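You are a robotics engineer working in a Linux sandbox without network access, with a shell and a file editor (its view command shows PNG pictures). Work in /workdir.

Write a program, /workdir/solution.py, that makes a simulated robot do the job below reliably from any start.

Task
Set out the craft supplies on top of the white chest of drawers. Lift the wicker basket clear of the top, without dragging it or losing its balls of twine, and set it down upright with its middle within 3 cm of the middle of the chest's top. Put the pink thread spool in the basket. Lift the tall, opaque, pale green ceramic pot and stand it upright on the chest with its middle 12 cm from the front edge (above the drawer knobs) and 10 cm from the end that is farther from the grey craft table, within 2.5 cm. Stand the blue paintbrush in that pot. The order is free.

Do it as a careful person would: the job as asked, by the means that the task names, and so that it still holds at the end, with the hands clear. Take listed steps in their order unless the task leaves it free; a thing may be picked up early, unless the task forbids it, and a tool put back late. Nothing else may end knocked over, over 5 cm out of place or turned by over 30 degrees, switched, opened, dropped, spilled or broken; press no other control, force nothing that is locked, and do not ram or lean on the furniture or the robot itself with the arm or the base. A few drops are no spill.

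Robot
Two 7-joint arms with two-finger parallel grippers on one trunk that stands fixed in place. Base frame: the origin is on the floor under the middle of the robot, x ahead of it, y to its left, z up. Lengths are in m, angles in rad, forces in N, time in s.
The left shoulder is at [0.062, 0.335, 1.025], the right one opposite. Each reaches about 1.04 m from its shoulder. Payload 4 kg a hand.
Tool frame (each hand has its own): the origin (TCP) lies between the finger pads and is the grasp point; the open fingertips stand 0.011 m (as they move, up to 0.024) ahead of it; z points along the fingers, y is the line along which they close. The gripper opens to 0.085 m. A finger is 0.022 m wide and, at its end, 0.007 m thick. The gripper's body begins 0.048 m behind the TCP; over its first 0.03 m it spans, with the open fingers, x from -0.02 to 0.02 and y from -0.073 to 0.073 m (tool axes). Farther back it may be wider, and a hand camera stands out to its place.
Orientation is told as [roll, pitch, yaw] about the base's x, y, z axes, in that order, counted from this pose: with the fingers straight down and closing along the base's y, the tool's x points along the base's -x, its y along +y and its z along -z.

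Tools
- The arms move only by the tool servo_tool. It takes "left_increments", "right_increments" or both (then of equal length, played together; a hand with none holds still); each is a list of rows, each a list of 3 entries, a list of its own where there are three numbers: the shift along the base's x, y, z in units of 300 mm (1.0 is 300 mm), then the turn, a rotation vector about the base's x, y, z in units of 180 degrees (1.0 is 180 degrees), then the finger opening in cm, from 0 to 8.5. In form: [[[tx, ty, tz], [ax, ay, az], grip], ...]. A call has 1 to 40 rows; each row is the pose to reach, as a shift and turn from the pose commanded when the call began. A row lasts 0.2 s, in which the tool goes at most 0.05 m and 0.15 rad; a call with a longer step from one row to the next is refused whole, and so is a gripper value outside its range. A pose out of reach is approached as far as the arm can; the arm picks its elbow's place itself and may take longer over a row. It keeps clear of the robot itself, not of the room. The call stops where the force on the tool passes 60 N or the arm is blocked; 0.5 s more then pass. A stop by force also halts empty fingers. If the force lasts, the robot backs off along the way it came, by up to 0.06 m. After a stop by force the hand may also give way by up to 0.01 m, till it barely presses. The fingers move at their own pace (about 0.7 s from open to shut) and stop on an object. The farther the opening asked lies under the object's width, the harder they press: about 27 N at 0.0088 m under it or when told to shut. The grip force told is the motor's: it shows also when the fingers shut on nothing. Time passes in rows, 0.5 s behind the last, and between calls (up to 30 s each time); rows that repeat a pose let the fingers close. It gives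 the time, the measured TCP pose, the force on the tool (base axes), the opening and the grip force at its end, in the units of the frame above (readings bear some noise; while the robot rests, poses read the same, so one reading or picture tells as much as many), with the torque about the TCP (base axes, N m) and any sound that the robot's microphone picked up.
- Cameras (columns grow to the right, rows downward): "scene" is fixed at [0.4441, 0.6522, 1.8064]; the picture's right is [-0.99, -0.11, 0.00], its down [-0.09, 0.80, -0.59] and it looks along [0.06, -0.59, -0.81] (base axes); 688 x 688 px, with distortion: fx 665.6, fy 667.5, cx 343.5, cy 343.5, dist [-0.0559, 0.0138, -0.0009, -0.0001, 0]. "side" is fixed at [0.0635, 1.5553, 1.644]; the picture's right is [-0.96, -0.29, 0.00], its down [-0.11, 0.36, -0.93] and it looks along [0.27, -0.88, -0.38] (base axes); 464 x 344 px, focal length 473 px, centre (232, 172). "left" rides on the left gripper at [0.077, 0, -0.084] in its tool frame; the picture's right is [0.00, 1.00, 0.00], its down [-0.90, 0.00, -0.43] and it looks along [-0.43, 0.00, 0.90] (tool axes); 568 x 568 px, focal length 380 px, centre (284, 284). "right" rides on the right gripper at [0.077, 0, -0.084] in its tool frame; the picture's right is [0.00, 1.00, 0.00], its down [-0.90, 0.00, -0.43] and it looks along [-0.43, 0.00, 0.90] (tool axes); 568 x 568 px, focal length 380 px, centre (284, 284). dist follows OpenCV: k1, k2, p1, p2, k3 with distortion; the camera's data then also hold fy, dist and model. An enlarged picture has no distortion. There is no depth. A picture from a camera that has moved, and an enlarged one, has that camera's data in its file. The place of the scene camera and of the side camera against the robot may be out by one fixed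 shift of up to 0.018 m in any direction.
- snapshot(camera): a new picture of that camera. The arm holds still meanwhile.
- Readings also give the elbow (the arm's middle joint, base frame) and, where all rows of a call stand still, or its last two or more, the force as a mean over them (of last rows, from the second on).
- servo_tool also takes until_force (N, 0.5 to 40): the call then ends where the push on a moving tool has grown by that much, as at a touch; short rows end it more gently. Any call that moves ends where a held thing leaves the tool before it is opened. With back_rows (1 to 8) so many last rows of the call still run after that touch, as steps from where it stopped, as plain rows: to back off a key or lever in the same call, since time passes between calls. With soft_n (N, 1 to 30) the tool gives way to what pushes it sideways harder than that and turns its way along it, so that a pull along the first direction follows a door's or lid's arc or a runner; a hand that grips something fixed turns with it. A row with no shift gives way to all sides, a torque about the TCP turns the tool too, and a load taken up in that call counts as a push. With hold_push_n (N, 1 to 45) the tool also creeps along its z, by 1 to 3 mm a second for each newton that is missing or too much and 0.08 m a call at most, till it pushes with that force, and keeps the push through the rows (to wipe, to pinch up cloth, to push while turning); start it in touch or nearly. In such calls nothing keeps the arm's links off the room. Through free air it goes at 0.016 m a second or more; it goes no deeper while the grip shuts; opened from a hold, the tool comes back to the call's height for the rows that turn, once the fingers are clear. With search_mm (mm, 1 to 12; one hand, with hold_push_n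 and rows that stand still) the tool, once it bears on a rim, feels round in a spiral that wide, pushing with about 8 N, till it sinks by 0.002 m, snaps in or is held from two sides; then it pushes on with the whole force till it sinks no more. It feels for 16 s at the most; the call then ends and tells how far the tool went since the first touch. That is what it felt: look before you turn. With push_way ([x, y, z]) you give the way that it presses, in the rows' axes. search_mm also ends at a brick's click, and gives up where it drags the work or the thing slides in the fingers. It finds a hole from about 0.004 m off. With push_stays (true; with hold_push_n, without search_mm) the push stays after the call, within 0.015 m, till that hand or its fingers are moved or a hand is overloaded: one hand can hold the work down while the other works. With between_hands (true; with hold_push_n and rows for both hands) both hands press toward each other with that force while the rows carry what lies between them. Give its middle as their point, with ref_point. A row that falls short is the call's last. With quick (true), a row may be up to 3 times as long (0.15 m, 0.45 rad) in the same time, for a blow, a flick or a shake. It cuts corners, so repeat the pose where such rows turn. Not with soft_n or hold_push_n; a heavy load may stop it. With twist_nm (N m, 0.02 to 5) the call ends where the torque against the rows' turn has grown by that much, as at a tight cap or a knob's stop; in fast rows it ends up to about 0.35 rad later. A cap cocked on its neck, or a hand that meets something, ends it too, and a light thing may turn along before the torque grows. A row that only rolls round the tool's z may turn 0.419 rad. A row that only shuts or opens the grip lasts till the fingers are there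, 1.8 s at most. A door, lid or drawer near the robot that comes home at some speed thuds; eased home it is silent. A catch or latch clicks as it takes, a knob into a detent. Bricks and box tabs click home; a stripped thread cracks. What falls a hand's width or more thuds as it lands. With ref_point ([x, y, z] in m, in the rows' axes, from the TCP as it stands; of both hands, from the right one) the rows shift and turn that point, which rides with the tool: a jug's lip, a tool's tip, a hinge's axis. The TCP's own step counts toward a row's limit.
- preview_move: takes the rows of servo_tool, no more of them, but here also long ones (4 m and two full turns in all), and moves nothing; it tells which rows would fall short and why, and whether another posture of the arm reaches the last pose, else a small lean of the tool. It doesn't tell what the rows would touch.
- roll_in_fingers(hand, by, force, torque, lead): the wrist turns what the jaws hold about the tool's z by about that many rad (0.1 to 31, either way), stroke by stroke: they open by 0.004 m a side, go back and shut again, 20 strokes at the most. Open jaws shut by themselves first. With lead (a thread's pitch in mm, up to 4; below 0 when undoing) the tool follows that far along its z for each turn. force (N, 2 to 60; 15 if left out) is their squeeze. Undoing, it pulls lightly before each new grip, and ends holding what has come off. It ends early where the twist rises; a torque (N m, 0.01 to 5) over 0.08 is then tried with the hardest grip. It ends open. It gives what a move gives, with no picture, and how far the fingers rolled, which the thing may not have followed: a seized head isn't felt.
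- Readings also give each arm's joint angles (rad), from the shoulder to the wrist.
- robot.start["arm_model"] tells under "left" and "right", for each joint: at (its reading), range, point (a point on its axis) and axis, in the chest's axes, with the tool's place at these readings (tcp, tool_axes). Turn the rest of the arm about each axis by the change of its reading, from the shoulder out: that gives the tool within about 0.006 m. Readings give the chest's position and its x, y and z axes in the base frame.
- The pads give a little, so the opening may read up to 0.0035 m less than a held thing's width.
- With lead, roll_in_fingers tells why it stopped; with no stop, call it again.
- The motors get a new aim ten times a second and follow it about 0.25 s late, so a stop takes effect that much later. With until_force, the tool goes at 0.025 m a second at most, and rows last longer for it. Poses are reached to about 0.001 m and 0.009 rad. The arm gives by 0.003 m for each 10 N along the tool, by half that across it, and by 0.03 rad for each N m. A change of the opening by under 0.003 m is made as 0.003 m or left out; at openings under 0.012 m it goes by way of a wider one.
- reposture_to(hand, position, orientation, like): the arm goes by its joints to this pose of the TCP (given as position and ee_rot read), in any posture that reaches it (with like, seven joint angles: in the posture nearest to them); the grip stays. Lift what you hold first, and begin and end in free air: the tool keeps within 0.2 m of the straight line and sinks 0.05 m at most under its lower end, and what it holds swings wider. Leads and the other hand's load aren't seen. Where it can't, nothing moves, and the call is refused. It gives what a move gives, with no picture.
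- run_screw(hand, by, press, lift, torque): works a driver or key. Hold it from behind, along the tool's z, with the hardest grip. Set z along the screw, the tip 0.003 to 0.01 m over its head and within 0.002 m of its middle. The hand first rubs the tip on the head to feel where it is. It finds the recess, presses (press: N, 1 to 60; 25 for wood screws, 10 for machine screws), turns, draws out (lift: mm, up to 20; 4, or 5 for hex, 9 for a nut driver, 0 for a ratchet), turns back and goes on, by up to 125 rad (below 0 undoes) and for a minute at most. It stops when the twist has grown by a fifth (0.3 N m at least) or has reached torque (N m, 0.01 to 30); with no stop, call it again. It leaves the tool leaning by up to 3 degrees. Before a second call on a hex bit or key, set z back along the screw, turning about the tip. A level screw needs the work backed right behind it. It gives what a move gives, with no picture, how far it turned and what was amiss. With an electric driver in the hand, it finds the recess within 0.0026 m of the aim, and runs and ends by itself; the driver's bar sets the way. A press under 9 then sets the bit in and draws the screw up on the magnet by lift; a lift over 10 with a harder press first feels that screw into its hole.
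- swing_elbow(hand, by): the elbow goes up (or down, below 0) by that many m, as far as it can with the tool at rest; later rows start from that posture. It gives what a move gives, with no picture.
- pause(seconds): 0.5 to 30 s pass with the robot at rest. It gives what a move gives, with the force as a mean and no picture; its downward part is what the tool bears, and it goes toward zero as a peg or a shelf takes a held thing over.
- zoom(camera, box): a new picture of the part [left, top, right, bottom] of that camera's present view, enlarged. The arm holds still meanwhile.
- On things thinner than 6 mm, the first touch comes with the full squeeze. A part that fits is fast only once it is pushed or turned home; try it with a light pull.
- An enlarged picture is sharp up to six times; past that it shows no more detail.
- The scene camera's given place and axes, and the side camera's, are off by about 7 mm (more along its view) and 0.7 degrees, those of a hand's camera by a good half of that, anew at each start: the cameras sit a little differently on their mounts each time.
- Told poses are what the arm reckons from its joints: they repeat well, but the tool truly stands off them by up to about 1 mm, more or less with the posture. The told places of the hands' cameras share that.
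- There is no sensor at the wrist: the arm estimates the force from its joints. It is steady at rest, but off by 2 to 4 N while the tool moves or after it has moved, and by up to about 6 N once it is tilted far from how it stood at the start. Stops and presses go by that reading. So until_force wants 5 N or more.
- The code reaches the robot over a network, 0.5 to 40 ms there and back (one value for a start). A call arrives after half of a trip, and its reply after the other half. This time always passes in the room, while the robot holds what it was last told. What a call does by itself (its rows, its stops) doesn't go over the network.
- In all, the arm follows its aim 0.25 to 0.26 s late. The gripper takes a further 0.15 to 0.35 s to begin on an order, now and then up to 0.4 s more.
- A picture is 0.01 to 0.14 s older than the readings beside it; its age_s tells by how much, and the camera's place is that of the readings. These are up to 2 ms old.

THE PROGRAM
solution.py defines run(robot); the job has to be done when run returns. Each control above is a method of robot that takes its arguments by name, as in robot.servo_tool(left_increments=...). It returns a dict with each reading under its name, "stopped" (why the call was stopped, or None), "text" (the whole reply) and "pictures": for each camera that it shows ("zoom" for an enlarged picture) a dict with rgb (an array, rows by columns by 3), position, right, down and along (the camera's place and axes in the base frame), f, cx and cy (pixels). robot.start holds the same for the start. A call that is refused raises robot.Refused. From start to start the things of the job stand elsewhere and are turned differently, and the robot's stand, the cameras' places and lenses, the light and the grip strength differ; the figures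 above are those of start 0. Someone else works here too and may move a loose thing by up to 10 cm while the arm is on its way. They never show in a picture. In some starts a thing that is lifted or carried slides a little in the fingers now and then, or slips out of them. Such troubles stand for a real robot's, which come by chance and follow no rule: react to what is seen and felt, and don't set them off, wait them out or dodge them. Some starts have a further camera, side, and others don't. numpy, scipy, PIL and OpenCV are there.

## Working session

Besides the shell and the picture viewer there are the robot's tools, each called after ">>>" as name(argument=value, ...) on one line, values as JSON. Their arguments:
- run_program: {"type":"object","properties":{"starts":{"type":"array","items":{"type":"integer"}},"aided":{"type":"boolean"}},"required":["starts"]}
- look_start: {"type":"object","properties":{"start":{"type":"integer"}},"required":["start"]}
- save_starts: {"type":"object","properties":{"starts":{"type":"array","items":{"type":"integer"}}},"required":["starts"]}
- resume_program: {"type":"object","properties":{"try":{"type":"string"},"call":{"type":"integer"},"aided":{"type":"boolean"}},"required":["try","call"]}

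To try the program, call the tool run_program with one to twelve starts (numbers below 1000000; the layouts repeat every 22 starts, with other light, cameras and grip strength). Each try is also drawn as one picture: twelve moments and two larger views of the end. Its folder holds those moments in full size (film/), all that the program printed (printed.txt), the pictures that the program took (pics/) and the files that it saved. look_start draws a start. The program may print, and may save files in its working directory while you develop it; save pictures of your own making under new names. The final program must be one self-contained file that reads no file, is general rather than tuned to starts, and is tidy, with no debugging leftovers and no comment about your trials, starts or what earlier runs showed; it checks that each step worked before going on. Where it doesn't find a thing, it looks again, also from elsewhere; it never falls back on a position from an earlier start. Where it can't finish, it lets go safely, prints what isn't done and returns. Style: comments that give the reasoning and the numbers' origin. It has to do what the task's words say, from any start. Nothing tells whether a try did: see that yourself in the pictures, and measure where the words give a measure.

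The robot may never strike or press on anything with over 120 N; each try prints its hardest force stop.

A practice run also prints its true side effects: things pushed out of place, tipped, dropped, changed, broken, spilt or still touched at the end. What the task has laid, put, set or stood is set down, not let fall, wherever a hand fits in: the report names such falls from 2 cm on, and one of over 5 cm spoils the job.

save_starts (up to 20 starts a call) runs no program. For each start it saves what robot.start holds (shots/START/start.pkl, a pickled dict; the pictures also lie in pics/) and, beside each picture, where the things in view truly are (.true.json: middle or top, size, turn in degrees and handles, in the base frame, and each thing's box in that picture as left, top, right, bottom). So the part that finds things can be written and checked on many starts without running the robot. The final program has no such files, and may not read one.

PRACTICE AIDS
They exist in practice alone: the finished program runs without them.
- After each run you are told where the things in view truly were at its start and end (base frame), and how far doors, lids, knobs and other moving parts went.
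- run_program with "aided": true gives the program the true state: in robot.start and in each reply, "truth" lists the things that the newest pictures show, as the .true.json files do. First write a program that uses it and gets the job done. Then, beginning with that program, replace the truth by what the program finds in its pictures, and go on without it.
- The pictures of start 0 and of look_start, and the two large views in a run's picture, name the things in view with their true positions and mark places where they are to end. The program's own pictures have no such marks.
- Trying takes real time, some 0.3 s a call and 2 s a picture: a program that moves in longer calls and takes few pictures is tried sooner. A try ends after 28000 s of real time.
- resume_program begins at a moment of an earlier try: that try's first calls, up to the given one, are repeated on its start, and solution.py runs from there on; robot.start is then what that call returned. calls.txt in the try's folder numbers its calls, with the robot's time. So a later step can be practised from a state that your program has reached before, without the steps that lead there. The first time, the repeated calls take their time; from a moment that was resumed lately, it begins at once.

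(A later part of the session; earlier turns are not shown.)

```bash
cd /workdir; cat src/20_plan.py src/30_rig.py src/aided.py
```

```text
# ---------------------------------------------------------------- clearance and reach

def tip_reach(opening):
    """How far the fingertips stand ahead of the TCP: 0.011 m when open, 0.024 m when shut."""
    return 0.024 - 0.013 * (opening / OPEN) ** 2


FINGERTIP_SPHERES = 12


def hand_spheres(opening):
    """The hand as spheres (x, y, z, radius) in the tool frame, the fingertips first."""
    half, tip = opening / 2, tip_reach(opening)
    knuckle = np.array([0.050 + 0.08 * opening, -0.064 - 0.33 * opening])
    joint = np.array([half + 0.016, tip - 0.047])
    pads = [(x, side * (half + radius - 0.001), tip - back, radius)
            for back, radius in ((0.005, 0.005), (0.016, 0.007), (0.030, 0.008))
            for x in (radius - 0.011, 0.011 - radius) for side in (-1, 1)]
    links = [(x, side * y, z, 0.014) for y, z in (joint, (joint + knuckle) / 2, knuckle)
             for x in (-0.005, 0.005) for side in (-1, 1)]
    body = [(0, y, -0.069, 0.021) for y in (-0.022, 0, 0.022)]
    body += [(0, 0, -back, 0.043) for back in (0.115, 0.15, 0.19, 0.23, 0.27)]
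    box = [(-0.04, 0, -0.102, 0.02), (-0.04, 0, -0.122, 0.02)]
    cameras = [(0.087, 0, -0.097, 0.022), (0.06, 0, -0.11, 0.012)]
    cameras += [(0.065, y, -0.158, 0.022) for y in (-0.03, 0, 0.03)]
    return np.array(pads + links + body + box + cameras)


def link_spheres(points):
    """Upper arm and forearm from the points on the seven joint axes; the elbow is thickest."""
    shares = np.linspace(0.0, 1.0, 6)[:, None]
    centres = np.concatenate([points[1] + (points[3] - points[1]) * shares[1:],
                              points[3] + (points[5] - points[3]) * shares[1:]])
    return np.c_[centres, [0.055] * 4 + [0.075] + [0.055] * 5]


def placed(spheres, pose):
    return np.c_[pose[0] + spheres[:, :3] @ pose[1].T, spheres[:, 3]]


def box_distance(*beyond):
    """Signed distance to a box or cylinder, from how far points lie beyond each pair of faces."""
    beyond = np.stack(beyond)
    return np.linalg.norm(np.maximum(beyond, 0), axis=0) + np.minimum(beyond.max(axis=0), 0)


def cylinder_distance(points, thing, radius, length):
    along = (points - thing.centre) @ thing.axis
    across = np.linalg.norm(points - thing.centre - along[..., None] * thing.axis, axis=-1)
    return box_distance(across - radius, np.abs(along) - length / 2)


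def basket_wall_offset(points, basket):
    """How far points lie outside the basket's flared wall (below 0 inside), and their height."""
    local = to_local(basket, points)
    share = np.clip(local[..., 2:] / RIM_HEIGHT, 0, 1)
    corner = RIM_CORNER * share
    beyond = np.abs(local[..., 1::-1]) - (BASKET_FOOT + (BASKET_RIM - BASKET_FOOT) * share - corner)
    return box_distance(beyond[..., 0], beyond[..., 1]) - corner[..., 0], local[..., 2]


CYLINDERS = {"pot": (POT_RADIUS, POT_HEIGHT), "spool": (SPOOL_RADIUS, SPOOL_HEIGHT),
             "brush": (BRUSH_RADIUS, BRUSH_LENGTH)}


def thing_distance(points, name, thing):
    if name == "basket":
        offset, height = basket_wall_offset(points, thing)
        return np.hypot(offset, np.maximum(height - RIM_HEIGHT, 0)) - RIM_RADIUS
    if name in CYLINDERS:
        return cylinder_distance(points, thing, *CYLINDERS[name])
    return cylinder_distance(points, thing, BALL_RADIUS / 2, BALL_RADIUS) - BALL_RADIUS / 2     # a rounded barrel


def thing_spheres(name, thing):
    """The brush or the spool as a row of spheres, the pot as rings of them."""
    radius, length = CYLINDERS[name]
    size = min(radius, SPOOL_RADIUS)
    centres = thing.centre + np.linspace(-1, 1, int(length / 0.015) + 1)[:, None] * (length / 2 - size) * thing.axis
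    if radius > size:
        ring = np.array([heading(angle) for angle in np.linspace(0, 2 * np.pi, 10, endpoint=False)])
        centres = (centres[:, None] + (radius - size) * ring @ onto(UP, thing.axis).T).reshape(-1, 3)
    return np.c_[centres, np.full(len(centres), size)]


class World:
    """The chest and the things as last seen."""

    def __init__(self):
        self.chest = None
        self.things = {}

    def room_distance(self, points):
        """Distance to the walls, and to the chest with the knobs that stand out of its front."""
        if self.chest is None:
            return np.ones(points.shape[:-1]), points[..., 2] - TOP
        local = to_local(self.chest, points)
        chest = box_distance(np.abs(local[..., 0]) - TOP_HALF[0] - 0.03,
                             np.abs(local[..., 1]) - TOP_HALF[1], local[..., 2])
        # The lamp on the craft table begins 0.25 m beyond the chest's end.
        walls = np.minimum.reduce([BACK_WALL - local[..., 0], local[..., 1] - SIDE_WALL,
                                   TOP_HALF[1] + 0.25 - local[..., 1]])
        return walls, chest

    def clearance(self, spheres, skip=(), low=0):
        """Least gap between the spheres and all else; the first `low` (None: all) may be at the top."""
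        points = spheres[..., :3]
        gaps, chest = self.room_distance(points)
        chest[..., :low] = np.inf
        gaps = np.minimum(gaps, chest)
        for name, thing in self.things.items():
            if name not in skip:
                gaps = np.minimum(gaps, thing_distance(points, name, thing))
        return (gaps - spheres[..., 3]).min(axis=-1)

    def over_top(self, points, inset=0.0):
        return np.all(np.abs(to_local(self.chest, points)[..., :2]) < TOP_HALF - inset, axis=-1)

    def pot_goal(self):
        return Thing(to_base(self.chest, np.r_[POT_GOAL, POT_HEIGHT / 2]), UP)

    def spool_in_basket(self):
        if not {"spool", "basket"} <= self.things.keys():
            return False
        offset, height = basket_wall_offset(self.things["spool"].centre, self.things["basket"])
        return offset < 0 and height < RIM_HEIGHT

    def brush_in_pot(self):
        if not {"brush", "pot"} <= self.things.keys():
            return False
        brush = self.things["brush"]
        foot = brush.centre - BRUSH_LENGTH / 2 * brush.axis
        return standing(brush) and apart(foot, self.things["pot"].centre) < POT_RADIUS

    def riders(self, name):
        """The thing's name with those of the things in it."""
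        if name == "basket":
            return (name, *[other for other in self.things if other.startswith("ball")],
                    *["spool"] * bool(self.spool_in_basket()))
        return (name, "brush") if name == "pot" and self.brush_in_pot() else (name,)


class Arm:
    """An arm's joints, to foresee how it will follow a path."""

    def __init__(self, model, origin, axes):
        self.at = np.array(model["at"])
        self.range = np.array(model["range"])
        self.points = origin + np.array(model["point"]) @ axes
        self.axes = np.array([unit(axis) for axis in np.array(model["axis"]) @ axes])
        self.tcp = origin + np.array(model["tcp"]) @ axes
        self.tool = (np.array(model["tool_axes"]) @ axes).T

    def forward(self, joints):
        rotation, shift = np.eye(3), np.zeros(3)
        points, axes = np.empty((7, 3)), np.empty((7, 3))
        for k, change in enumerate(joints - self.at):
            points[k], axes[k] = rotation @ self.points[k] + shift, rotation @ self.axes[k]
            rotation = rotation @ turn(self.axes[k] * change)
            shift = points[k] - rotation @ self.points[k]
        return points, axes, rotation @ self.tcp + shift, rotation @ self.tool

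    def follow(self, joints, pose):
        """Joints and axis points at a near pose, by least joint motion as the controller does it.

        None if that is out of reach, near a joint's end, with the elbow almost straight, or with
        the elbow swung by over 60 degrees from above the line between shoulder and wrist.
        """
        for _ in range(8):
            points, axes, tcp, tool = self.forward(joints)
            miss = np.r_[pose[0] - tcp, cv2.Rodrigues(pose[1] @ tool.T)[0].ravel()]
            if np.abs(miss).max() < 1e-3:
                inside = np.all(joints > self.range[:, 0] + 0.04) and np.all(joints < self.range[:, 1] - 0.04)
                span = points[5] - points[1]
                upright = unit(np.cross(span, points[3] - points[1])) @ unit(np.cross(span, UP)) > 0.5
                return (joints, points) if inside and upright and joints[3] > 0.25 else None
            jacobian = np.vstack([np.cross(axes, tcp - points).T, axes.T])
            joints = joints + jacobian.T @ np.linalg.solve(jacobian @ jacobian.T + 1e-4 * np.eye(6), miss)
        return None

    def ease(self, pose):
        """How far the wrist is inside its working range (m): a quick test before a path is traced.

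        Upper arm and forearm are 0.42 and 0.314 m, and the wrist lies 0.31 m behind the TCP.
        """
        span = np.linalg.norm(backed(pose, 0.31)[0] - self.points[1], axis=-1)
        return np.minimum(0.725 - span, span - 0.28)


# ---------------------------------------------------------------- the robot

TOUCH = 6.0     # N; the force reading wanders by up to 4 N while the arm moves


class Rig:
    """The robot's controls and its newest readings."""

    def __init__(self, robot):
        self.robot = robot
        self.state = robot.start
        origin, axes = np.array(self.state["chest position"]), np.array(self.state["chest axes"])
        self.arms = {hand: Arm(self.state["arm_model"][hand], origin, axes) for hand in HANDS}
        self.asked = {hand: OPEN for hand in HANDS}
        self.mounts = {hand: np.zeros(6) for hand in HANDS}

    def pose(self, hand):
        return (np.array(self.state[hand + "_position"]),
                Rotation.from_euler("xyz", self.state[hand + "_ee_rot"]).as_matrix() @ DOWN_POSE)

    def joints(self, hand):
        return np.array(self.state[hand + "_joint angles"])

    def width(self, hand):
        return self.state[hand + "_gripper_width"]

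    def spheres(self, hand):
        """The whole arm as it stands."""
        return np.concatenate([placed(hand_spheres(self.width(hand)), self.pose(hand)),
                               link_spheres(self.arms[hand].forward(self.joints(hand))[0])])

    def play(self, paths, **options):
        """Runs one path a hand, together, 40 rows to a call; gives why it stopped, or None."""
        count = max(len(path) for path in paths.values())
        for first in range(0, count, 40):
            for hand, path in paths.items():
                place, axes = self.pose(hand)
                targets = [path[min(row, len(path) - 1)] for row in range(first, min(first + 40, count))]
                options[hand + "_increments"] = [
                    [((target - place) / 0.3).tolist(), (turn_between(axes, target_axes) / np.pi).tolist(),
                     100 * self.asked[hand]] for target, target_axes in targets]
            self.state = self.robot.servo_tool(**options)
            if self.state["stopped"]:
                return self.state["stopped"]
        return None

    def feel(self, goals, slack):
        """Moves the hands slowly toward their goal poses till a touch; gives the way left.

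        A stop with more than `slack` left may be the force reading's own wander, so it counts
        only if the next try stops there too.
        """
        def way_left():
            return max(np.linalg.norm(goal[0] - self.pose(hand)[0]) for hand, goal in goals.items())

        for _ in range(6):
            before = way_left()
            stopped = self.play({hand: line(self.pose(hand), goal, step=0.005) for hand, goal in goals.items()},
                                until_force=TOUCH)
            if not stopped or way_left() < slack or before - way_left() < 0.004:
                break
        return way_left()

    def shift(self, hands, vector):
        """Moves the hands by the same vector, at 0.05 m a second."""
        return self.play({hand: line(self.pose(hand), shifted(self.pose(hand), vector), step=0.01) for hand in hands})

    def grip(self, hands, opening):
        """Sets the fingers; two more rows at rest let a hold settle before its width is read."""
        for hand in hands:
            self.asked[hand] = opening
        self.play({hand: [self.pose(hand)] * 3 for hand in hands})

    def reposture(self, hand, pose, like):
        """Goes to a pose by the joints, in the posture nearest to the given ones; tells whether it did."""
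        angles = Rotation.from_matrix(pose[1] @ DOWN_POSE).as_euler("xyz")
        try:
            self.state = self.robot.reposture_to(hand=hand, position=pose[0].tolist(), orientation=angles.tolist(),
                                                 like=like.tolist())
        except self.robot.Refused:
            return False
        return not self.state["stopped"]

    # ---- practice only
    def log(self, *a):
        np.set_printoptions(precision=4, suppress=True, linewidth=200)
        with open("log.txt", "a") as f:
            print(f"[{self.rig.state.get('time')}]", *a, file=f)

    record = []

    def views(self, hands, tag):
        import pickle
        out = []
        for hand in (*hands, "scene"):
            r = self.rig.robot.snapshot(camera=hand)
            T = [t for t in r.get("truth", []) if (t.get("centre") or t["top"])[1] < 0.55]
            out.append(T)
            self.record.append(dict(tag=tag, hand=hand, time=self.rig.state.get("time"), truth=T, holding={k: h.name for k, h in self.holding.items()},
                                    state={k: v for k, v in self.rig.state.items() if k not in ("pictures", "truth", "text", "arm_model")}))
        if "pictures" in self.rig.robot.start:
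            pickle.dump(({k: v for k, v in self.rig.robot.start.items() if k != "pictures"}, self.record), open("record.pkl", "wb"))
        self.tag, self.truth = tag, out
        self.log("look", tag, [(NAMES[t["name"]], t["centre"], t["yaw"], t["tilt"]) for T in out[:1] for t in T if t["name"] in NAMES])
        return out

    def find_chest(self, views):
        T = {t["name"]: t for t in self.rig.robot.start["truth"]}
        self.world.chest = Thing(np.array(T["chest of drawers top"]["top"]), heading(0))

    def true_thing(self, t):
        c, yaw, name = np.array(t["centre"]), np.radians(t["yaw"]), NAMES[t["name"]]
        if name == "basket":
            return Thing(np.r_[c[:2], TOP], heading(yaw + np.pi / 2))
        if name == "brush":
            lean = np.radians(t["tilt"]) if c[2] > 0.93 else 0
            return Thing(c, np.cos(lean) * heading(yaw) + np.sin(lean) * UP)
        return Thing(c, UP if t["tilt"] < 45 else heading(yaw + np.pi / 2))

    def locate(self, views, names):
        seen = False
        T = {t["name"]: t for V in views for t in V}
        for key, name in NAMES.items():
            if key in T and name not in [h.name for h in self.holding.values()]:
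                new, old = self.true_thing(T[key]), self.world.things.get(name)
                if old is not None and np.linalg.norm(old.centre - new.centre) > 0.004:
                    self.moved = name
                    self.log("MOVED", self.tag, name, old.centre, new.centre, T[key]["yaw"], T[key]["tilt"])
                if name in names:
                    self.world.things[name] = new
                    seen = True
        if "basket" in names and "basket" in self.world.things:
            b = self.world.things["basket"]
            for k, d in enumerate([(-.04, -.06), (.045, -.11), (.04, .02), (-.04, .1)]):
                self.world.things[f"ball {k}"] = Thing(to_base(b, [*d, 0.043]), UP)
        return seen

    def check_cargo(self, hand, cargo):
        T = {NAMES.get(t["name"]): t for V in self.truth for t in V}
        for name, held in cargo.items():
            if name in T:
                d = np.array(T[name]["centre"]) - from_hand(held, self.rig.pose(hand)).centre
                self.log("SLID" if np.linalg.norm(d) > 0.004 else "held", name, d, T[name]["yaw"], T[name]["tilt"], from_hand(held, self.rig.pose(hand)).axis)


_play = Rig.play
def _logged(self, paths, **options):
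    want = {}
    for hand, path in paths.items():
        q, big = self.joints(hand), 0
        for pose in path:
            r = self.arms[hand].follow(q, pose)
            if r is None: break
            big, q = max(big, np.abs(r[0] - q).max()), r[0]
        else: want[hand] = q, big, r[1][3]
    stopped = _play(self, paths, **options)
    for hand, (q, big, elbow) in want.items():
        miss = np.linalg.norm(self.arms[hand].forward(self.joints(hand))[0][3] - elbow)
        if not stopped and miss > 0.015:
            with open("log.txt", "a") as f: print("ELBOW", hand, round(miss, 3), "step", round(big, 2), q.round(2), self.joints(hand), file=f)
    return stopped
if __name__ != "aid": Rig.play = _logged

NAMES = {"wicker basket": "basket", "thread spool": "spool", "brush pot": "pot", "art brush": "brush"}
TASK_THINGS = ("basket", "pot", "spool", "brush")


def run(robot):
    job = Job(robot)
    undone = job.work()
    print("not done:", undone)
    return job, undone
```

```bash
cd /workdir; cat src/35_planner.py
```

```text
# ---------------------------------------------------------------- planning

Grasp = namedtuple("Grasp", "hand pose hold")
Berth = namedtuple("Berth", "above pose away")      # tool poses before, at and after setting down

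# The opening on the way in, the widths that tell a good hold, the opening that lets go, and the
# first lift. The pot's clears a lying brush; each is low, so that a slip does no harm.
Hold = namedtuple("Hold", "name opening widths release lift")
HOLDS = {"spool": Hold("spool", 0.055, (0.012, 0.036), 0.038, 0.02),
         "pot": Hold("pot", OPEN, (0.064, 0.079), OPEN, 0.035),
         "brush": Hold("brush", 0.024, (0.003, 0.014), 0.03, 0.03),
         "basket": Hold("basket", 0.05, (0.003, 0.016), 0.05, 0.045)}
SPOOL_BY_ITS_ENDS = Hold("spool", 0.066, (0.036, 0.052), 0.054, 0.02)
STAND_OFF = 0.10    # from here the hand camera has the grasp point in the middle of its picture
ROOMY = 0.02        # a gap that leaves nothing to wish for


def other(hand):
    return HANDS[hand == "left"]


def hold_on(name, held):
    return SPOOL_BY_ITS_ENDS if name == "spool" and abs(held.axis[1]) > 0.7 else HOLDS[name]


def is_rolled(pose):
    """Whether one finger stands higher than the other."""
    return abs(pose[1][2, 1]) > 0.1


def clamped(held):
    """A thing's place in the hand once the fingers have centred it and turned it square."""
    return Thing(held.centre * [1, 0, 1], unit(held.axis * ([0, 1, 0] if abs(held.axis[1]) > 0.7 else [1, 0, 1])))


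def following(pose, before, now):
    """A pose that has moved and turned a little as the thing has."""
    spin = turn(np.cross(before.axis, now.axis) * np.sign(before.axis @ now.axis) * UP)
    return now.centre + spin @ (pose[0] - before.centre), spin @ pose[1]


def pot_grasps(pot):
    """Groups of (awkwardness, pose), the usual group first; likewise for the spool and the brush.

    2 cm under the rim, so that the pot hangs from the pads. The tilt keeps the palm off the
    rim, and the arm within reach of the chest's far end.
    """
    place = pot.centre + (POT_HEIGHT / 2 - 0.02) * pot.axis
    for tilt in np.radians([40, 30, 50]):
        if standing(pot):
            ways = [(azimuth, tilt) for azimuth in np.radians(np.arange(-120, 121, 15))]
        else:
            ways = [(bearing(side * pot.axis), side * (tilt - np.pi / 2)) for side in (1, -1)]
        yield [(1 - np.cos(way[0]), (place, tool_axes(*way))) for way in ways]


def spool_grasps(spool):
    """In the fingertips and tilted little, to fit between the basket's wall and the balls.

    A lying spool is so light that it turns square in fingers that come up to 20 degrees askew.
    """
    if standing(spool):
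        ways = [(azimuth, 0.0) for azimuth in np.radians(np.arange(-120, 121, 15))]
        point, depth = spool.centre + 0.008 * UP, tip_reach(0.028) - 0.012
    else:
        ways = [(bearing(spool.axis) + quarter * np.pi / 2 + 0.35 * skew, 3 * (quarter % 2) + 2 * abs(skew))
                for quarter in range(4) for skew in (0, 1, -1)]
        point, depth = spool.centre, tip_reach(0.028) - 0.006
    for tilt in np.radians([14, 24, 34, 6, 45]):
        yield [(awkward + 1 - np.cos(azimuth), backed((point, tool_axes(azimuth, tilt)), depth))
               for azimuth, awkward in ways if np.cos(azimuth) > -0.51]


def brush_grasps(brush):
    """With the fingertips at the top, 0.145 m from the handle's end: the pot is 0.11 m high.

    The fingers point toward that end or straight down, so the hand will be over the pot. A roll
    of 12 degrees about the brush adds reach, and still lets the upper finger get below its
    middle. A hold nearer to the end serves only to bring the brush out of a tight place.
    """
    tip, outer = tip_reach(HOLDS["brush"].opening), HOLDS["brush"].opening / 2 + 0.007
    for roll, reach, tilt in itertools.product((0.0, 0.21, -0.21), (0.145, 0.10, 0.055), np.radians([15, 30, 0, -15, -30])):
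        point, group = brush.centre + (reach - BRUSH_LENGTH / 2) * brush.axis, []
        for awkward, side in ((0.0, 1), (2.5, -1)):
            axes = turn(roll * brush.axis) @ tool_axes(bearing(side * brush.axis), -side * tilt)
            place = point - axes @ [0.011 * np.sign(side * tilt), 0.0, tip]
            lowest = place[2] + tip * axes[2, 2] - np.abs(axes[2, :2]) @ [0.011, outer]
            group.append((awkward, backed((place, axes), (lowest - point[2] + BRUSH_RADIUS) / axes[2, 2])))
        yield group


def poses_for(held, target, spins):
    """Tool poses that put a held thing at the target, spun about its own axis."""
    upright = onto(held.axis, target.axis)
    for spin in np.linspace(0, 2 * np.pi, spins, endpoint=False):
        axes = turn(target.axis * spin) @ upright
        yield target.centre - axes @ held.centre, axes


def low_paths(start, goal, laps):
    """Paths that keep a load low, where a slip does no harm, and rise only at the last; latest first."""
    spun = turn((split_axes(goal[1])[2] - split_axes(start[1])[2]) * UP) @ start[1]
    for share in np.linspace(1, 0, int(apart(start[0], goal[0]) / 0.02) + 1):
        x, y, _ = start[0] + share * (goal[0] - start[0])
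        low, high = (np.array([x, y, start[0][2]]), spun), (np.array([x, y, goal[0][2]]), goal[1])
        yield line(start, low, laps) + chain([low, high, goal], step=0.04)


def high_paths(start, goal, laps):
    """The straight path, then paths that go up, over and down; lowest first."""
    yield line(start, goal, laps)
    for height in max(start[0][2], goal[0][2]) + np.array([0.0, 0.05, 0.11, 0.18]):
        a, b = [(np.r_[place[:2], height], axes) for place, axes in (start, goal)]
        yield line(start, a) + line(a, b, laps) + line(b, goal)


def rim_grasps(basket, tilt, stagger):
    """Both hands astride the rim of the two short ends, rolled to the wall's flare.

    With a stagger, the line between the hands still runs through the basket's middle.
    """
    flare = np.arctan2(BASKET_RIM[0] - BASKET_FOOT[0], RIM_HEIGHT)
    return {hand: (to_base(basket, [side * stagger, side * (BASKET_RIM[0] - 0.001), RIM_HEIGHT - 0.006]),
                   turn(-side * flare * basket.axis) @ tool_axes(bearing(basket.axis), tilt))
            for hand, side in zip(HANDS, (1, -1))}


def basket_stations(basket, goal):
    """The basket's places from here to the goal, 0.015 m apart, turning square on the way."""
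    swing = np.arcsin(np.cross(basket.axis, goal.axis)[2])
    count = int((apart(basket.centre, goal.centre) + abs(swing) * BASKET_RIM[0]) / 0.015) + 1
    return [Thing(basket.centre + (goal.centre - basket.centre) * share, turn(swing * share * UP) @ basket.axis)
            for share in np.linspace(0, 1, count + 1)]


def riding(pose, stations):
    """The poses of a hand that keeps its hold on the basket through these places."""
    place, axes = to_local(stations[0], pose[0]), level_axes(stations[0]) @ pose[1]
    return [(to_base(station, place), level_axes(station).T @ axes) for station in stations[1:]]


class Planner:
    """Finds grasps, places and paths that the arms can reach and that touch nothing else.

    A cargo maps the names of what a hand carries to their places in the tool frame.
    """

    def __init__(self, rig, world):
        self.rig, self.world = rig, world

    def is_clear(self, path, body, margin, skip=(), low=0):
        return self.world.clearance(np.array([placed(body, pose) for pose in path]), skip, low).min() >= margin

    def trace(self, hand, joints, path, body, alone=False):
        """The joints at a path's end; None if it is out of reach, or too near the room or the other arm.

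        A joint that has to turn three times as fast as the tool means that the wrist is nearly
        straight; there the controller would swing the elbow out instead.
        """
        links = []
        for pose in path:
            reached = self.rig.arms[hand].follow(joints, pose)
            if reached is None or np.abs(reached[0] - joints).max() > 0.33:
                return None
            joints = reached[0]
            links.append(link_spheres(reached[1]))
        if self.world.clearance(np.array(links)).min() < ROOMY:
            return None
        if not alone:
            own = np.concatenate(links + [placed(body, pose) for pose in path])[:, None]
            beside = self.rig.spheres(other(hand))
            if (np.linalg.norm(own[..., :3] - beside[:, :3], axis=-1) - own[..., 3] - beside[:, 3]).min() < 0.03:
                return None
        return joints

    def routes(self, hand, joints, start, goal, body, skip=(), loaded=False):
        """Free paths with their end joints: the hand spins the short way round, or else the long way."""
        ends = self.world.clearance(np.array([placed(body, start), placed(body, goal)]), skip)
        margin = min(0.015, ends.min() - 0.001)
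        spin = wrapped(split_axes(goal[1])[2] - split_axes(start[1])[2])
        for laps in (0, -np.sign(spin)) if abs(spin) > 1.2 else (0,):
            low, high = ((path for path in paths(start, goal, laps) if self.is_clear(path, body, margin, skip))
                         for paths in (low_paths, high_paths))
            for path in itertools.chain(itertools.islice(low, 0, 9 * loaded, 4), high):
                end = self.trace(hand, joints, path, body)
                if end is not None:
                    yield path, end
                    break

    def swing_is_free(self, hand, goal):
        """Whether the arm keeps 0.03 m off all else, or comes no nearer, as its joints turn evenly to these."""
        gaps = []
        for joints in np.linspace(self.rig.joints(hand), goal, 20):
            points, _, *pose = self.rig.arms[hand].forward(joints)
            gaps.append(self.world.clearance(np.concatenate([link_spheres(points), placed(hand_spheres(OPEN), pose)])))
        return min(gaps) >= min(0.03, gaps[0] - 0.002)

    def room(self, hand, poses, opening, skip):
        """The worth of tool poses: their least gap to all else, or twice the wrist's least ease."""
        swept = np.array([placed(hand_spheres(opening), pose) for pose in poses])
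        return min(self.world.clearance(swept, skip, FINGERTIP_SPHERES).min(), ROOMY,
                   *[2 * self.rig.arms[hand].ease(pose) for pose in poses])

    def cargo(self, name, pose):
        cargo = {rider: in_hand(self.world.things[rider], pose) for rider in self.world.riders(name)}
        return {**cargo, name: clamped(cargo[name])}

    def way_to_berth(self, hand, joints, start, cargo, berths):
        """The first of the berths that the hand gets to, into and away from, with the path there."""
        (name, held), skip = next(iter(cargo.items())), tuple(cargo)
        hold = hold_on(name, held)
        empty = hand_spheres(hold.release)
        body = np.concatenate([empty] + [thing_spheres(*rider) for rider in cargo.items()])
        for berth in berths(hand, start, hold, held):
            if self.room(hand, chain(berth), hold.release, skip) < 0:
                continue
            for path, end in self.routes(hand, joints, start, berth.above, body, skip, loaded=True):
                if self.trace(hand, end, chain(berth), empty) is not None:
                    return path, berth
        return None

    def way_to_grasp(self, name, berths, hands):
        """A grasp that the arm can reach and go on from to one of the berths, with the path to it.

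        It is the first that leaves 0.01 m all round at both ends, else the one that leaves most.
        A rolled hold on the brush is shallow, so it is not trusted for the high carry to the pot.
        """
        rig, found = self.rig, []
        for grasp in self.grasps(name, self.world.things[name], hands):
            if berths == self.pot_berths and is_rolled(grasp.pose):
                continue
            (hand, pose, hold), cargo = grasp, self.cargo(name, grasp.pose)
            way_in = [backed(pose, STAND_OFF), pose, shifted(pose, hold.lift * UP)]
            for path, joints in self.routes(hand, rig.joints(hand), rig.pose(hand), way_in[0], hand_spheres(OPEN)):
                joints = self.trace(hand, joints, chain(way_in), hand_spheres(hold.opening))
                onward = joints is not None and self.way_to_berth(hand, joints, way_in[-1], cargo, berths)
                if onward:
                    room = min(self.room(hand, way_in, hold.opening, (name,)),
                               self.room(hand, chain(onward[1]), hold.release, tuple(cargo)))
                    if room >= 0.01:
                        return grasp, path
                    found.append((room, (grasp, path)))
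                    break
        if not found:
            raise NoWay(f"no way to move the {name}")
        return best_first(found)[0]

    def brush_can_follow(self):
        """Whether the brush could still be taken and stood in the pot once that is at its goal."""
        ahead = Planner(self.rig, World())
        ahead.world.chest, ahead.world.things = self.world.chest, dict(self.world.things, pot=self.world.pot_goal())
        try:
            return bool(ahead.way_to_grasp("brush", ahead.pot_berths, ("right",)))
        except NoWay:
            return False

    def grasps(self, name, thing, hands):
        """Grasps that touch nothing else: for each hand the best two of each group, the best first."""
        groups = list({"pot": pot_grasps, "spool": spool_grasps, "brush": brush_grasps}[name](thing))
        ranked = []
        for hand, (rank, group) in itertools.product(hands, enumerate(groups)):
            options = []
            for awkward, pose in group:
                hold = hold_on(name, in_hand(thing, pose))
                way_in = [backed(pose, back) for back in np.linspace(STAND_OFF, 0, 5)] + [shifted(pose, hold.lift * UP)]
                room = self.room(hand, way_in, hold.opening, (name,))
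                if room > 0.002:
                    worth = min(room, 0.012) - 0.001 * (rank + awkward + 3 * hands.index(hand))
                    options.append((worth, Grasp(hand, pose, hold)))
            ranked += sorted(options, key=lambda entry: -entry[0])[:2]
        return best_first(ranked)

    def goal_berths(self, hand, start, hold, held):
        """The pot at its goal, with the hand turned any way that is free."""
        goal, skip = self.world.pot_goal(), self.world.riders("pot")
        if self.world.clearance(thing_spheres("pot", goal), skip, low=None) < 0.01:
            return []
        ranked = [(self.room(hand, [pose, backed(pose, STAND_OFF)], OPEN, skip) + 0.2 * self.rig.arms[hand].ease(pose)
                   - 0.005 * np.linalg.norm(turn_between(start[1], pose[1])),
                   Berth(shifted(pose, hold.lift * UP), pose, backed(pose, STAND_OFF)))
                  for pose in poses_for(held, goal, 24)]
        return best_first(ranked)[:6]

    def basket_berths(self, hand, start, hold, held):
        """The spool on the basket's floor, standing or lying as it did, between the balls."""
        world, arm, basket = self.world, self.rig.arms[hand], self.world.things["basket"]
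        axis, upright, skip = start[1] @ held.axis, standing(from_hand(held, start)), ("spool",)
        level = onto(axis, UP if upright else heading(bearing(axis))) @ start[1]
        if hold == SPOOL_BY_ITS_ENDS:
            level = tool_axes(0.0, 0.4)
        height = BASKET_FLOOR + (SPOOL_HEIGHT / 2 if upright else SPOOL_RADIUS)
        spots = to_base(basket, [(x, y, height) for x in np.arange(-0.07, 0.071, 0.005)
                                 for y in np.arange(-0.13, 0.131, 0.005)])
        needed = SPOOL_RADIUS if upright else SPOOL_HEIGHT / 2
        spots = spots[world.clearance(np.c_[spots, np.full(len(spots), needed)][:, None], skip, None) > 0.012]
        ranked = []
        for azimuth in bearing(basket.axis) + np.radians(np.arange(-105, 106, 15)) if len(spots) else ():
            axes = turn((azimuth - bearing(level[:, 0])) * UP) @ level
            places = spots - axes @ held.centre
            column = np.concatenate([placed(hand_spheres(hold.release), (rise * UP, axes)) for rise in (0, 0.03)])
            gaps = world.clearance(column + np.c_[places, np.zeros(len(places))][:, None], skip, FINGERTIP_SPHERES)
            eases = arm.ease((places + 0.03 * UP, axes))
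            worths = (np.minimum(np.minimum(gaps, ROOMY), 2 * eases)
                      - 0.01 * np.linalg.norm(places[:, :2] - start[0][:2], axis=1))
            pose = places[worths.argmax()], axes
            # Higher up, the hand may have to lean more to stay within the arm's reach.
            for lean in (0.0, 0.2, 0.4):
                above = pose[0] + (RIM_HEIGHT + 0.015) * UP, turn(lean * axes[:, 1]) @ axes
                if arm.ease(above) > 0.005:
                    ranked.append((worths.max() - 0.002 * lean, Berth(above, pose, above)))
        return best_first(ranked)[:8]

    def pot_berths(self, hand, start, hold, held):
        """The brush on the pot's floor, bristles up, leaning 15 degrees away from the basket's place.

        The hand comes from the front, so that the other one's camera gets it from the side.
        """
        world, pot = self.world, self.world.things["pot"]
        floor = pot.centre + (POT_FLOOR - POT_HEIGHT / 2) * UP
        lean, ranked = np.radians(15), []
        for away in bearing(world.chest.axis) + np.radians([-90, -60, -30, 0, -120]):
            axis = np.cos(lean) * UP + np.sin(lean) * heading(away)
            target = Thing(floor - 0.01 * heading(away) + axis * BRUSH_LENGTH / 2, axis)
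            for pose in poses_for(held, target, 24):
                if not -1.2 < bearing(pose[1][:, 2]) - bearing(world.chest.axis) < 0.3:
                    continue
                berth = Berth(shifted(pose, (POT_HEIGHT + 0.025) * UP + 0.01 * heading(away)), pose, backed(pose, 0.07))
                worth = (min(self.room(hand, berth, hold.release, ("brush",)), 0.012) - 0.01 * pose[1][2, 2]
                         - 0.002 * np.linalg.norm(turn_between(start[1], pose[1])))
                ranked.append((worth, berth))
        return best_first(ranked)[:10]

    def spare_berths(self, hand, start, hold, held):
        """Free places on the top, out of the other steps' way if there are such.

        A brush is laid with its bristles toward the front, as the right hand takes it easily.
        """
        world, name, ranked = self.world, hold.name, []
        skip = world.riders(name)
        lying = name == "brush" or name == "spool" and not standing(from_hand(held, start))
        height = CYLINDERS[name][0] if lying else CYLINDERS[name][1] / 2
        handy = to_base(world.chest, [-0.09, -0.12, 0] if name == "brush" else [-0.18, 0.1, 0])
        axes = [heading(bearing(world.chest.axis) + angle) for angle in np.radians([150, 180, 120, 210])] if lying else [UP]
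        for x, y, axis in itertools.product(np.arange(-0.18, 0.1, 0.03), np.arange(-0.33, 0.34, 0.03), axes):
            target = Thing(to_base(world.chest, [x, y, height]), axis)
            spheres = thing_spheres(name, target)
            if world.over_top(spheres[:, :3], 0.02).all():
                room = min(world.clearance(spheres, skip, None), 0.06,
                           (thing_distance(spheres[:, :3], "pot", world.pot_goal()) - spheres[:, 3]).min())
                if room > 0.02:
                    ranked.append((room - 0.2 * apart(target.centre, handy), target))
        berths = []
        for target in best_first(ranked)[:6]:
            poses = [(self.room(hand, [pose], hold.release, skip) - pose[1][2, 2], pose)
                     for pose in poses_for(held, target, 72 if lying else 12)]
            pose = best_first(poses)[0]
            berths.append(Berth(shifted(pose, hold.lift * UP), pose, backed(pose, 0.07)))
        return berths

    def way_for_basket(self):
        """The two grasps and the lift with which the hands can bring the basket to the middle.

        It passes 0.03 m over a spool or a brush that is in its way, but not over the pot.
        """
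        rig, world, hold = self.rig, self.world, HOLDS["basket"]
        basket, skip, lift = world.things["basket"], world.riders("basket"), hold.lift
        stations, body = basket_stations(basket, world.chest), hand_spheres(hold.opening)
        for name in set(world.things) - set(skip):
            spheres = thing_spheres(name, world.things[name])
            gaps = [(basket_wall_offset(spheres[:, :3], station)[0] - spheres[:, 3]).min() for station in stations]
            if min(gaps) < min(0.015, gaps[0] - 0.001):
                lift = max(lift, (spheres[:, 2] + spheres[:, 3]).max() - TOP + 0.03)
            if gaps[-1] < 0.008 or lift > 0.08:
                raise NoWay(f"the {name} is in the basket's way")

        def passes(hand, pose):
            stand_off, carried = backed(pose, STAND_OFF), riding(shifted(pose, lift * UP), stations)
            down = shifted(carried[-1], -lift * UP)
            path = chain([stand_off, pose, carried[0]]) + carried + chain([carried[-1], down, backed(down, STAND_OFF)])
            return self.is_clear(path, body, 0.005, skip) and any(
                self.trace(hand, end, path, body, alone=True) is not None
                for _, end in self.routes(hand, rig.joints(hand), rig.pose(hand), stand_off, hand_spheres(OPEN)))

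        ranked = []
        for tilt, stagger in itertools.product(np.radians([25, 30, 35, 40, 45, 50]), (0.0, 0.02, 0.04, 0.06, -0.03)):
            poses = rim_grasps(basket, tilt, stagger)
            ease = min(rig.arms[hand].ease(shifted(pose, lift * UP)) for hand, pose in poses.items())
            ranked.append((min(ease, ROOMY) - 0.02 * tilt - 0.1 * abs(stagger), poses))
        for poses in best_first(ranked):
            if all(passes(hand, pose) for hand, pose in poses.items()):
                return poses, lift
        raise NoWay("no way to move the basket")
```

```bash
cd /workdir; cat src/40_job.py; cat dev/ds.py dev/aided.sh dev/build.sh; (python dev/pf.py "01[34]" dev/rows.pkl > dev/pf.log 2>&1 &)
```

```text
# ---------------------------------------------------------------- the job

NEAR = 0.055        # this far back along the fingers, the fingertips are still above the pot's rim
WITHIN = 0.012      # a place counts as met well inside the task's 2.5 and 3 cm
TRIES = 6           # of one step, so that a step that keeps failing does not hold up the rest
ROUNDS = 30         # four steps and room for setbacks


def camera_pose(place, azimuth, tilt):
    """Tool pose with the hand camera at this place; it looks 25 degrees steeper than the fingers."""
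    axes = tool_axes(azimuth, tilt)
    return place - axes @ CAMERA, axes


# In front of each shoulder, high enough for the other arm to work under it and for the camera
# to take in all that the arms can reach.
PARK = {hand: camera_pose(np.array([0.41, side * 0.28, 1.49]), -side * 0.2, 0.65) for hand, side in zip(HANDS, (1, -1))}

ELBOW_UP = np.array([0.0, -0.2, 0.0, 1.2, 0.0, 1.55, 0.0])      # about the joints there, with no roll

# More places to look from, in the chest's axes: hand, the camera's place, azimuth and tilt.
OVER_POT = ("left", [-0.05, 0.0, 0.40], -1.3, 1.05)
LOOKOUTS = [("left", [-0.10, 0.22, 0.45], 0.0, 0.65), ("right", [-0.10, -0.20, 0.45], 0.0, 0.65), OVER_POT,
            ("right", [-0.12, -0.05, 0.45], 0.9, 0.9), ("left", [-0.25, 0.05, 0.42], 0.0, 0.7)]


class Job:
    def __init__(self, robot):
        self.rig, self.world = Rig(robot), World()
        self.plan = Planner(self.rig, self.world)
        self.postures = {hand: self.rig.arms[hand].follow(ELBOW_UP, PARK[hand])[0] for hand in HANDS}
        self.holding = {}       # hand: its hold on what it has shut on
        self.tries = Counter()

    # ------------------------------------------------------------ moving a hand

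    def run_path(self, hand, path):
        """Follows a path; a hand that does not get through goes back the way it came."""
        rig = self.rig
        path = [rig.pose(hand), *path]
        stopped = rig.play({hand: path[1:]})
        self.check_hold(None)
        misses = [np.linalg.norm(rig.pose(hand)[0] - place) + 0.2 * np.linalg.norm(turn_between(rig.pose(hand)[1], axes))
                  for place, axes in path]
        if stopped or misses[-1] > 0.02:
            rig.play({hand: chain([rig.pose(hand), *path[max(np.argmin(misses) - 1, 0)::-1]], step=0.04)})
            raise Setback(f"the {hand} hand did not get through ({stopped})")

    def travel(self, hand, *goals):
        """Goes to the first goal with a free route, the way that winds the arm's roll joints least."""
        rig = self.rig
        for goal in goals:
            routes = list(self.plan.routes(hand, rig.joints(hand), rig.pose(hand), goal, hand_spheres(OPEN)))
            if routes:
                rig.asked[hand] = OPEN
                return self.run_path(hand, min(routes, key=lambda route: np.abs(route[1][::2]).sum())[0])
        raise NoWay(f"no free way for the {hand} hand")

    def park(self, hand):
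        """Brings an arm to its parked posture, from which all plans begin.

        The last part goes by the joints, else the elbow would drift a little more each time.
        On that part the tool may sink 0.05 m, so it begins that much above the standing brush.
        """
        rig, (place, axes), goal = self.rig, self.rig.pose(hand), PARK[hand]
        if self.world.chest is None:
            self.travel(hand, goal)
        elif place[2] < TOP + 0.28:
            rise, spin = TOP + 0.30 - place[2], split_axes(axes)[2]
            places = place + (goal[0] - place) * rise / (goal[0][2] - place[2]), place + rise * UP
            leans = axes, join_axes([*split_axes(goal[1])[:2], spin]), tool_axes(spin, 0.0)
            with contextlib.suppress(NoWay):
                self.travel(hand, *itertools.product(places, leans))
        if not self.swing_home(hand):
            self.travel(hand, goal)
            self.swing_home(hand)

    def swing_home(self, hand):
        rig, posture = self.rig, self.postures[hand]
        return np.abs(rig.joints(hand) - posture).max() < 0.1 or (
            self.plan.swing_is_free(hand, posture) and rig.reposture(hand, PARK[hand], posture))

    def go_to_look(self, hand, place, azimuth, tilt):
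        chest = self.world.chest
        self.travel(hand, camera_pose(to_base(chest, place), bearing(chest.axis) + azimuth, tilt))

    # ------------------------------------------------------------ looking

    def survey(self):
        """Finds everything anew: from the parked hands, and from elsewhere what they don't see."""
        for hand in HANDS:
            self.park(hand)
        self.world.things.clear()
        views = self.views(HANDS, "survey")
        if self.world.chest is None:
            self.find_chest(views)
        self.locate(views, TASK_THINGS)
        for lookout in LOOKOUTS:
            missing = [name for name in TASK_THINGS if name not in self.world.things]
            if missing:
                self.go_to_look(*lookout)
                self.locate(self.views(lookout[:1], "lookout"), missing)
                self.park(lookout[0])

    def confirm(self, hands, name, allowed, needed=True):
        """Looks at a thing from close by; a setback if it has moved by more than is allowed."""
        before = self.world.things[name]
        seen = self.locate(self.views(hands, "confirm " + name), [name])
        now = self.world.things[name]
        if np.linalg.norm(now.centre - before.centre) > allowed or abs(now.axis @ before.axis) < 0.985:
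            raise Setback(f"the {name} has been moved")
        if needed and not seen:
            raise Setback(f"the {name} is not where it was")

    # ------------------------------------------------------------ taking and setting down

    def close_in(self, hold, poses):
        """From the stand-off to a hold at these poses, with a look and a correction at each stage."""
        rig, name, planned = self.rig, hold.name, self.world.things[hold.name]
        hands = list(poses)

        def goals(back):
            return {hand: backed(following(pose, planned, self.world.things[name]), back) for hand, pose in poses.items()}

        self.confirm(hands, name, 0.015)
        rig.asked.update(dict.fromkeys(hands, hold.opening))
        if rig.feel(goals(NEAR), 0.004) > 0.006:
            raise Setback(f"a hand met something on its way to the {name}")
        self.confirm(hands, name, 0.008)
        # The brush is thin, so the fingertips feel for the top beside it and then just clear it.
        beyond = 0.004 if name == "brush" else 0.0
        left = rig.feel(goals(-beyond), 0.003 + beyond)
        self.log("approach left", name, left)
        if left > 0.005 + beyond:
            raise Setback(f"a hand met something on its way to the {name}")
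        if beyond:
            # Closing takes the tips 1 mm forward, but the lower finger of a rolled hand 1.6 mm up.
            rig.shift(hands, (-0.0005 if is_rolled(poses[hands[0]]) else 0.0015) * UP)
        self.confirm(hands, name, 0.008, needed=False)
        rig.grip(hands, 0.0)
        self.holding = dict.fromkeys(hands, hold)
        self.log("grip", name, [(rig.width(hand), rig.pose(hand)[0]) for hand in hands])
        self.check_hold(None)

    def check_hold(self, stopped):
        for hand, hold in self.holding.items():
            if not hold.widths[0] < self.rig.width(hand) < hold.widths[1]:
                raise Setback(f"the {hand} hand has no hold on the {hold.name}")
        if stopped:
            raise Setback(f"the carry was stopped ({stopped})")

    def set_down(self, poses):
        """Lowers what is held till it bears, up to 12 mm past where it should, and lets go.

        It may have slid down in the fingers by as much as it was lifted; if it bears earlier
        than that, it has met something, and the hands keep it.
        """
        rig, hold = self.rig, next(iter(self.holding.values()))
        left = rig.feel({hand: shifted(pose, -0.012 * UP) for hand, pose in poses.items()}, 0.02)
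        self.log("set down early by", left - 0.012, [(rig.state[hand + "_wrist_force"], rig.width(hand)) for hand in poses])
        self.check_hold(None)
        if left > hold.lift + 0.018:
            return False
        rig.shift(poses, 0.001 * UP)
        rig.grip(poses, hold.release)
        self.holding = {}
        return True

    def move(self, name, berths, hands=HANDS):
        """Takes the spool, the pot or the brush to one of the berths, else to a free place."""
        rig = self.rig
        (hand, pose, hold), path = self.plan.way_to_grasp(name, berths, hands)
        self.log("grasp", name, hand, np.degrees(split_axes(pose[1])), hold.opening, berths.__name__)
        self.run_path(hand, path)
        self.close_in(hold, {hand: pose})
        cargo = self.plan.cargo(name, rig.pose(hand))
        self.check_hold(rig.shift([hand], hold.lift * UP))
        if not self.deliver(hand, cargo, berths):
            self.park(other(hand))
            self.deliver(hand, cargo, self.plan.spare_berths)
            raise Setback(f"the {name} could not be put in its place")

    def deliver(self, hand, cargo, berths):
        """Carries the cargo over a berth, looks, corrects, and sets it down; tells whether it did."""
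        rig, name = self.rig, next(iter(cargo))
        for looks in range(4):
            way = self.plan.way_to_berth(hand, rig.joints(hand), rig.pose(hand), cargo, berths)
            if way is None:
                return False
            path, berth = way
            self.log("berth", name, to_local(self.world.chest, berth.pose[0]), np.degrees(split_axes(berth.pose[1])), np.degrees(split_axes(berth.above[1])), len(path),
                     self.plan.room(hand, chain(berth), self.holding[hand].release, tuple(cargo)))
            settled = looks and np.linalg.norm(berth.above[0] - rig.pose(hand)[0]) < 0.03
            self.run_path(hand, path)
            if not settled:
                self.look_ahead(hand, cargo, berths)
            elif self.set_down({hand: berth.pose}):
                self.world.things.update({rider: from_hand(held, berth.pose) for rider, held in cargo.items()})
                self.run_path(hand, line(rig.pose(hand), berth.away, step=0.015))
                return True
            else:
                self.run_path(hand, line(rig.pose(hand), berth.above, step=0.015))
                self.look_ahead(hand, cargo, berths)
        return False

    def look_ahead(self, hand, cargo, berths):
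        """Finds the basket or the pot anew before anything goes in, and the brush in the fingers."""
        if berths == self.plan.basket_berths:
            self.locate(self.views([hand], "above basket"), ["basket"])
        elif berths == self.plan.pot_berths:
            self.go_to_look(*OVER_POT)
            views = self.views(HANDS, "above pot")
            self.locate(views, ["pot"])
            self.check_cargo(hand, cargo)
        else:
            self.views([hand], "above top")
            self.check_cargo(hand, cargo)

    def move_basket(self):
        rig, world = self.rig, self.world
        poses, lift = self.plan.way_for_basket()
        self.log("basket", np.degrees(split_axes(poses["left"][1])), lift)
        for hand, pose in poses.items():
            self.travel(hand, backed(pose, STAND_OFF))
        self.close_in(HOLDS["basket"], poses)
        self.check_hold(rig.shift(HANDS, lift * UP))
        stations = basket_stations(world.things["basket"], world.chest)
        self.check_hold(rig.play({hand: riding(rig.pose(hand), stations) for hand in HANDS}))
        if not self.set_down({hand: shifted(rig.pose(hand), -lift * UP) for hand in HANDS}):
            raise Setback("the basket came down on something")
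        for name in world.riders("basket"):
            del world.things[name]
        world.things["basket"] = world.chest
        rig.play({hand: line(rig.pose(hand), backed(rig.pose(hand), STAND_OFF), step=0.015) for hand in HANDS})

    def let_go(self):
        """Lowers whatever the hands still hold till it bears, opens them and draws them back."""
        rig = self.rig
        loaded = [hand for hand in self.holding if rig.width(hand) > 0.003]
        if loaded:
            drop = min(rig.pose(hand)[0][2] for hand in loaded) - TOP
            rig.feel({hand: shifted(rig.pose(hand), -drop * UP) for hand in loaded}, drop)
        for hand, hold in self.holding.items():
            rig.grip([hand], hold.release)
        self.holding = {}
        for hand in HANDS:
            if rig.pose(hand)[0][2] < TOP + 0.2:
                rig.feel({hand: backed(rig.pose(hand), STAND_OFF)}, 0.01)

    # ------------------------------------------------------------ what to do next

    def undone(self):
        """The things that the last survey did not show in their places."""
        world, things = self.world, self.world.things
        done = {"spool": world.spool_in_basket(), "brush": world.brush_in_pot(),
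                "pot": "pot" in things and standing(things["pot"])
                and apart(things["pot"].centre, world.pot_goal().centre) < WITHIN,
                "basket": "basket" in things and apart(things["basket"].centre, world.chest.centre) < WITHIN}
        return [name for name in ("spool", "pot", "brush", "basket") if not done[name]]

    def steps(self, undone):
        """What may be done now, as (name, berths, hands), best first: the small things clear the basket's way."""
        plan, things = self.plan, self.world.things
        todo = [name for name in undone if name in things]
        if "spool" in todo and "basket" in things:
            yield "spool", plan.basket_berths, HANDS
        if "pot" in todo and ("brush" not in todo or plan.brush_can_follow()):
            yield "pot", plan.goal_berths, HANDS
        if "brush" in todo and "pot" not in undone:
            yield "brush", plan.pot_berths, ("right",)
        if "brush" in todo:
            yield "brush", plan.spare_berths, ("right", "left")
        if "pot" in todo:
            yield "pot", plan.goal_berths, HANDS
        if "basket" in todo:
            yield "basket", None, HANDS
        if "spool" in todo:
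            yield "spool", plan.spare_berths, HANDS
        if "pot" in things and any(name in todo and thing_distance(things["pot"].centre, name, things[name]) < 0.14
                                   for name in ("spool", "brush")):
            yield "pot", plan.spare_berths, HANDS

    def do_next(self, undone):
        """Does the first step for which there is a way; tells whether there was one."""
        for step in self.steps(undone):
            if self.tries[step] < TRIES:
                self.tries[step] += 1
                try:
                    self.move_basket() if step[0] == "basket" else self.move(*step)
                    return True
                except NoWay as reason:
                    self.log("NOWAY", reason)
                    if self.holding:
                        raise
                    self.tries[step] -= 1
        return False

    def work(self):
        """Looks, does one step, and looks again, till all is in place; gives what is not."""
        undone = list(TASK_THINGS)
        for _ in range(ROUNDS):
            try:
                self.survey()
                undone = self.undone()
                if not self.do_next(undone):
                    break
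            except (Setback, self.rig.robot.Refused) as setback:
                self.log("SETBACK", setback, self.rig.state.get("stopped"), self.rig.joints("left"), self.rig.joints("right"))
                print(f"Setback: {setback}.")
                self.let_go()
        return undone
"""Recorded views with their truth."""
import pickle,glob,json,os,cv2,numpy as np
def pic(path):
    j=json.load(open(path[:-4]+'.json')); p={k:(np.array(v) if isinstance(v,list) else v) for k,v in j.items()}
    p['rgb']=cv2.imread(path)[:,:,::-1].copy(); return p
def runs(pat='01[01]'): return sorted(glob.glob(f'/workdir/runs/{pat}_start*'),key=lambda d:(d.split('/')[-1][:3],int(d.split('start')[-1])))
def load(d):
    st,R=pickle.load(open(d+'/record.pkl','rb'))
    F=[f for f in sorted(glob.glob(d+'/pics/*.png')) if not os.path.basename(f).startswith('000')]
    for r,f in zip(R,F): r['file']=f; assert r['hand'] in f.split('/')[-1]
    return st,R[:len(F)]
#!/bin/bash
cd /workdir; cat src/00_head.py src/20_plan.py src/30_rig.py src/35_planner.py src/40_job.py src/aided.py > ${1:-solution.py}
#!/bin/bash
cd /workdir; cat src/[0-9]*.py > dev/sol.py
```

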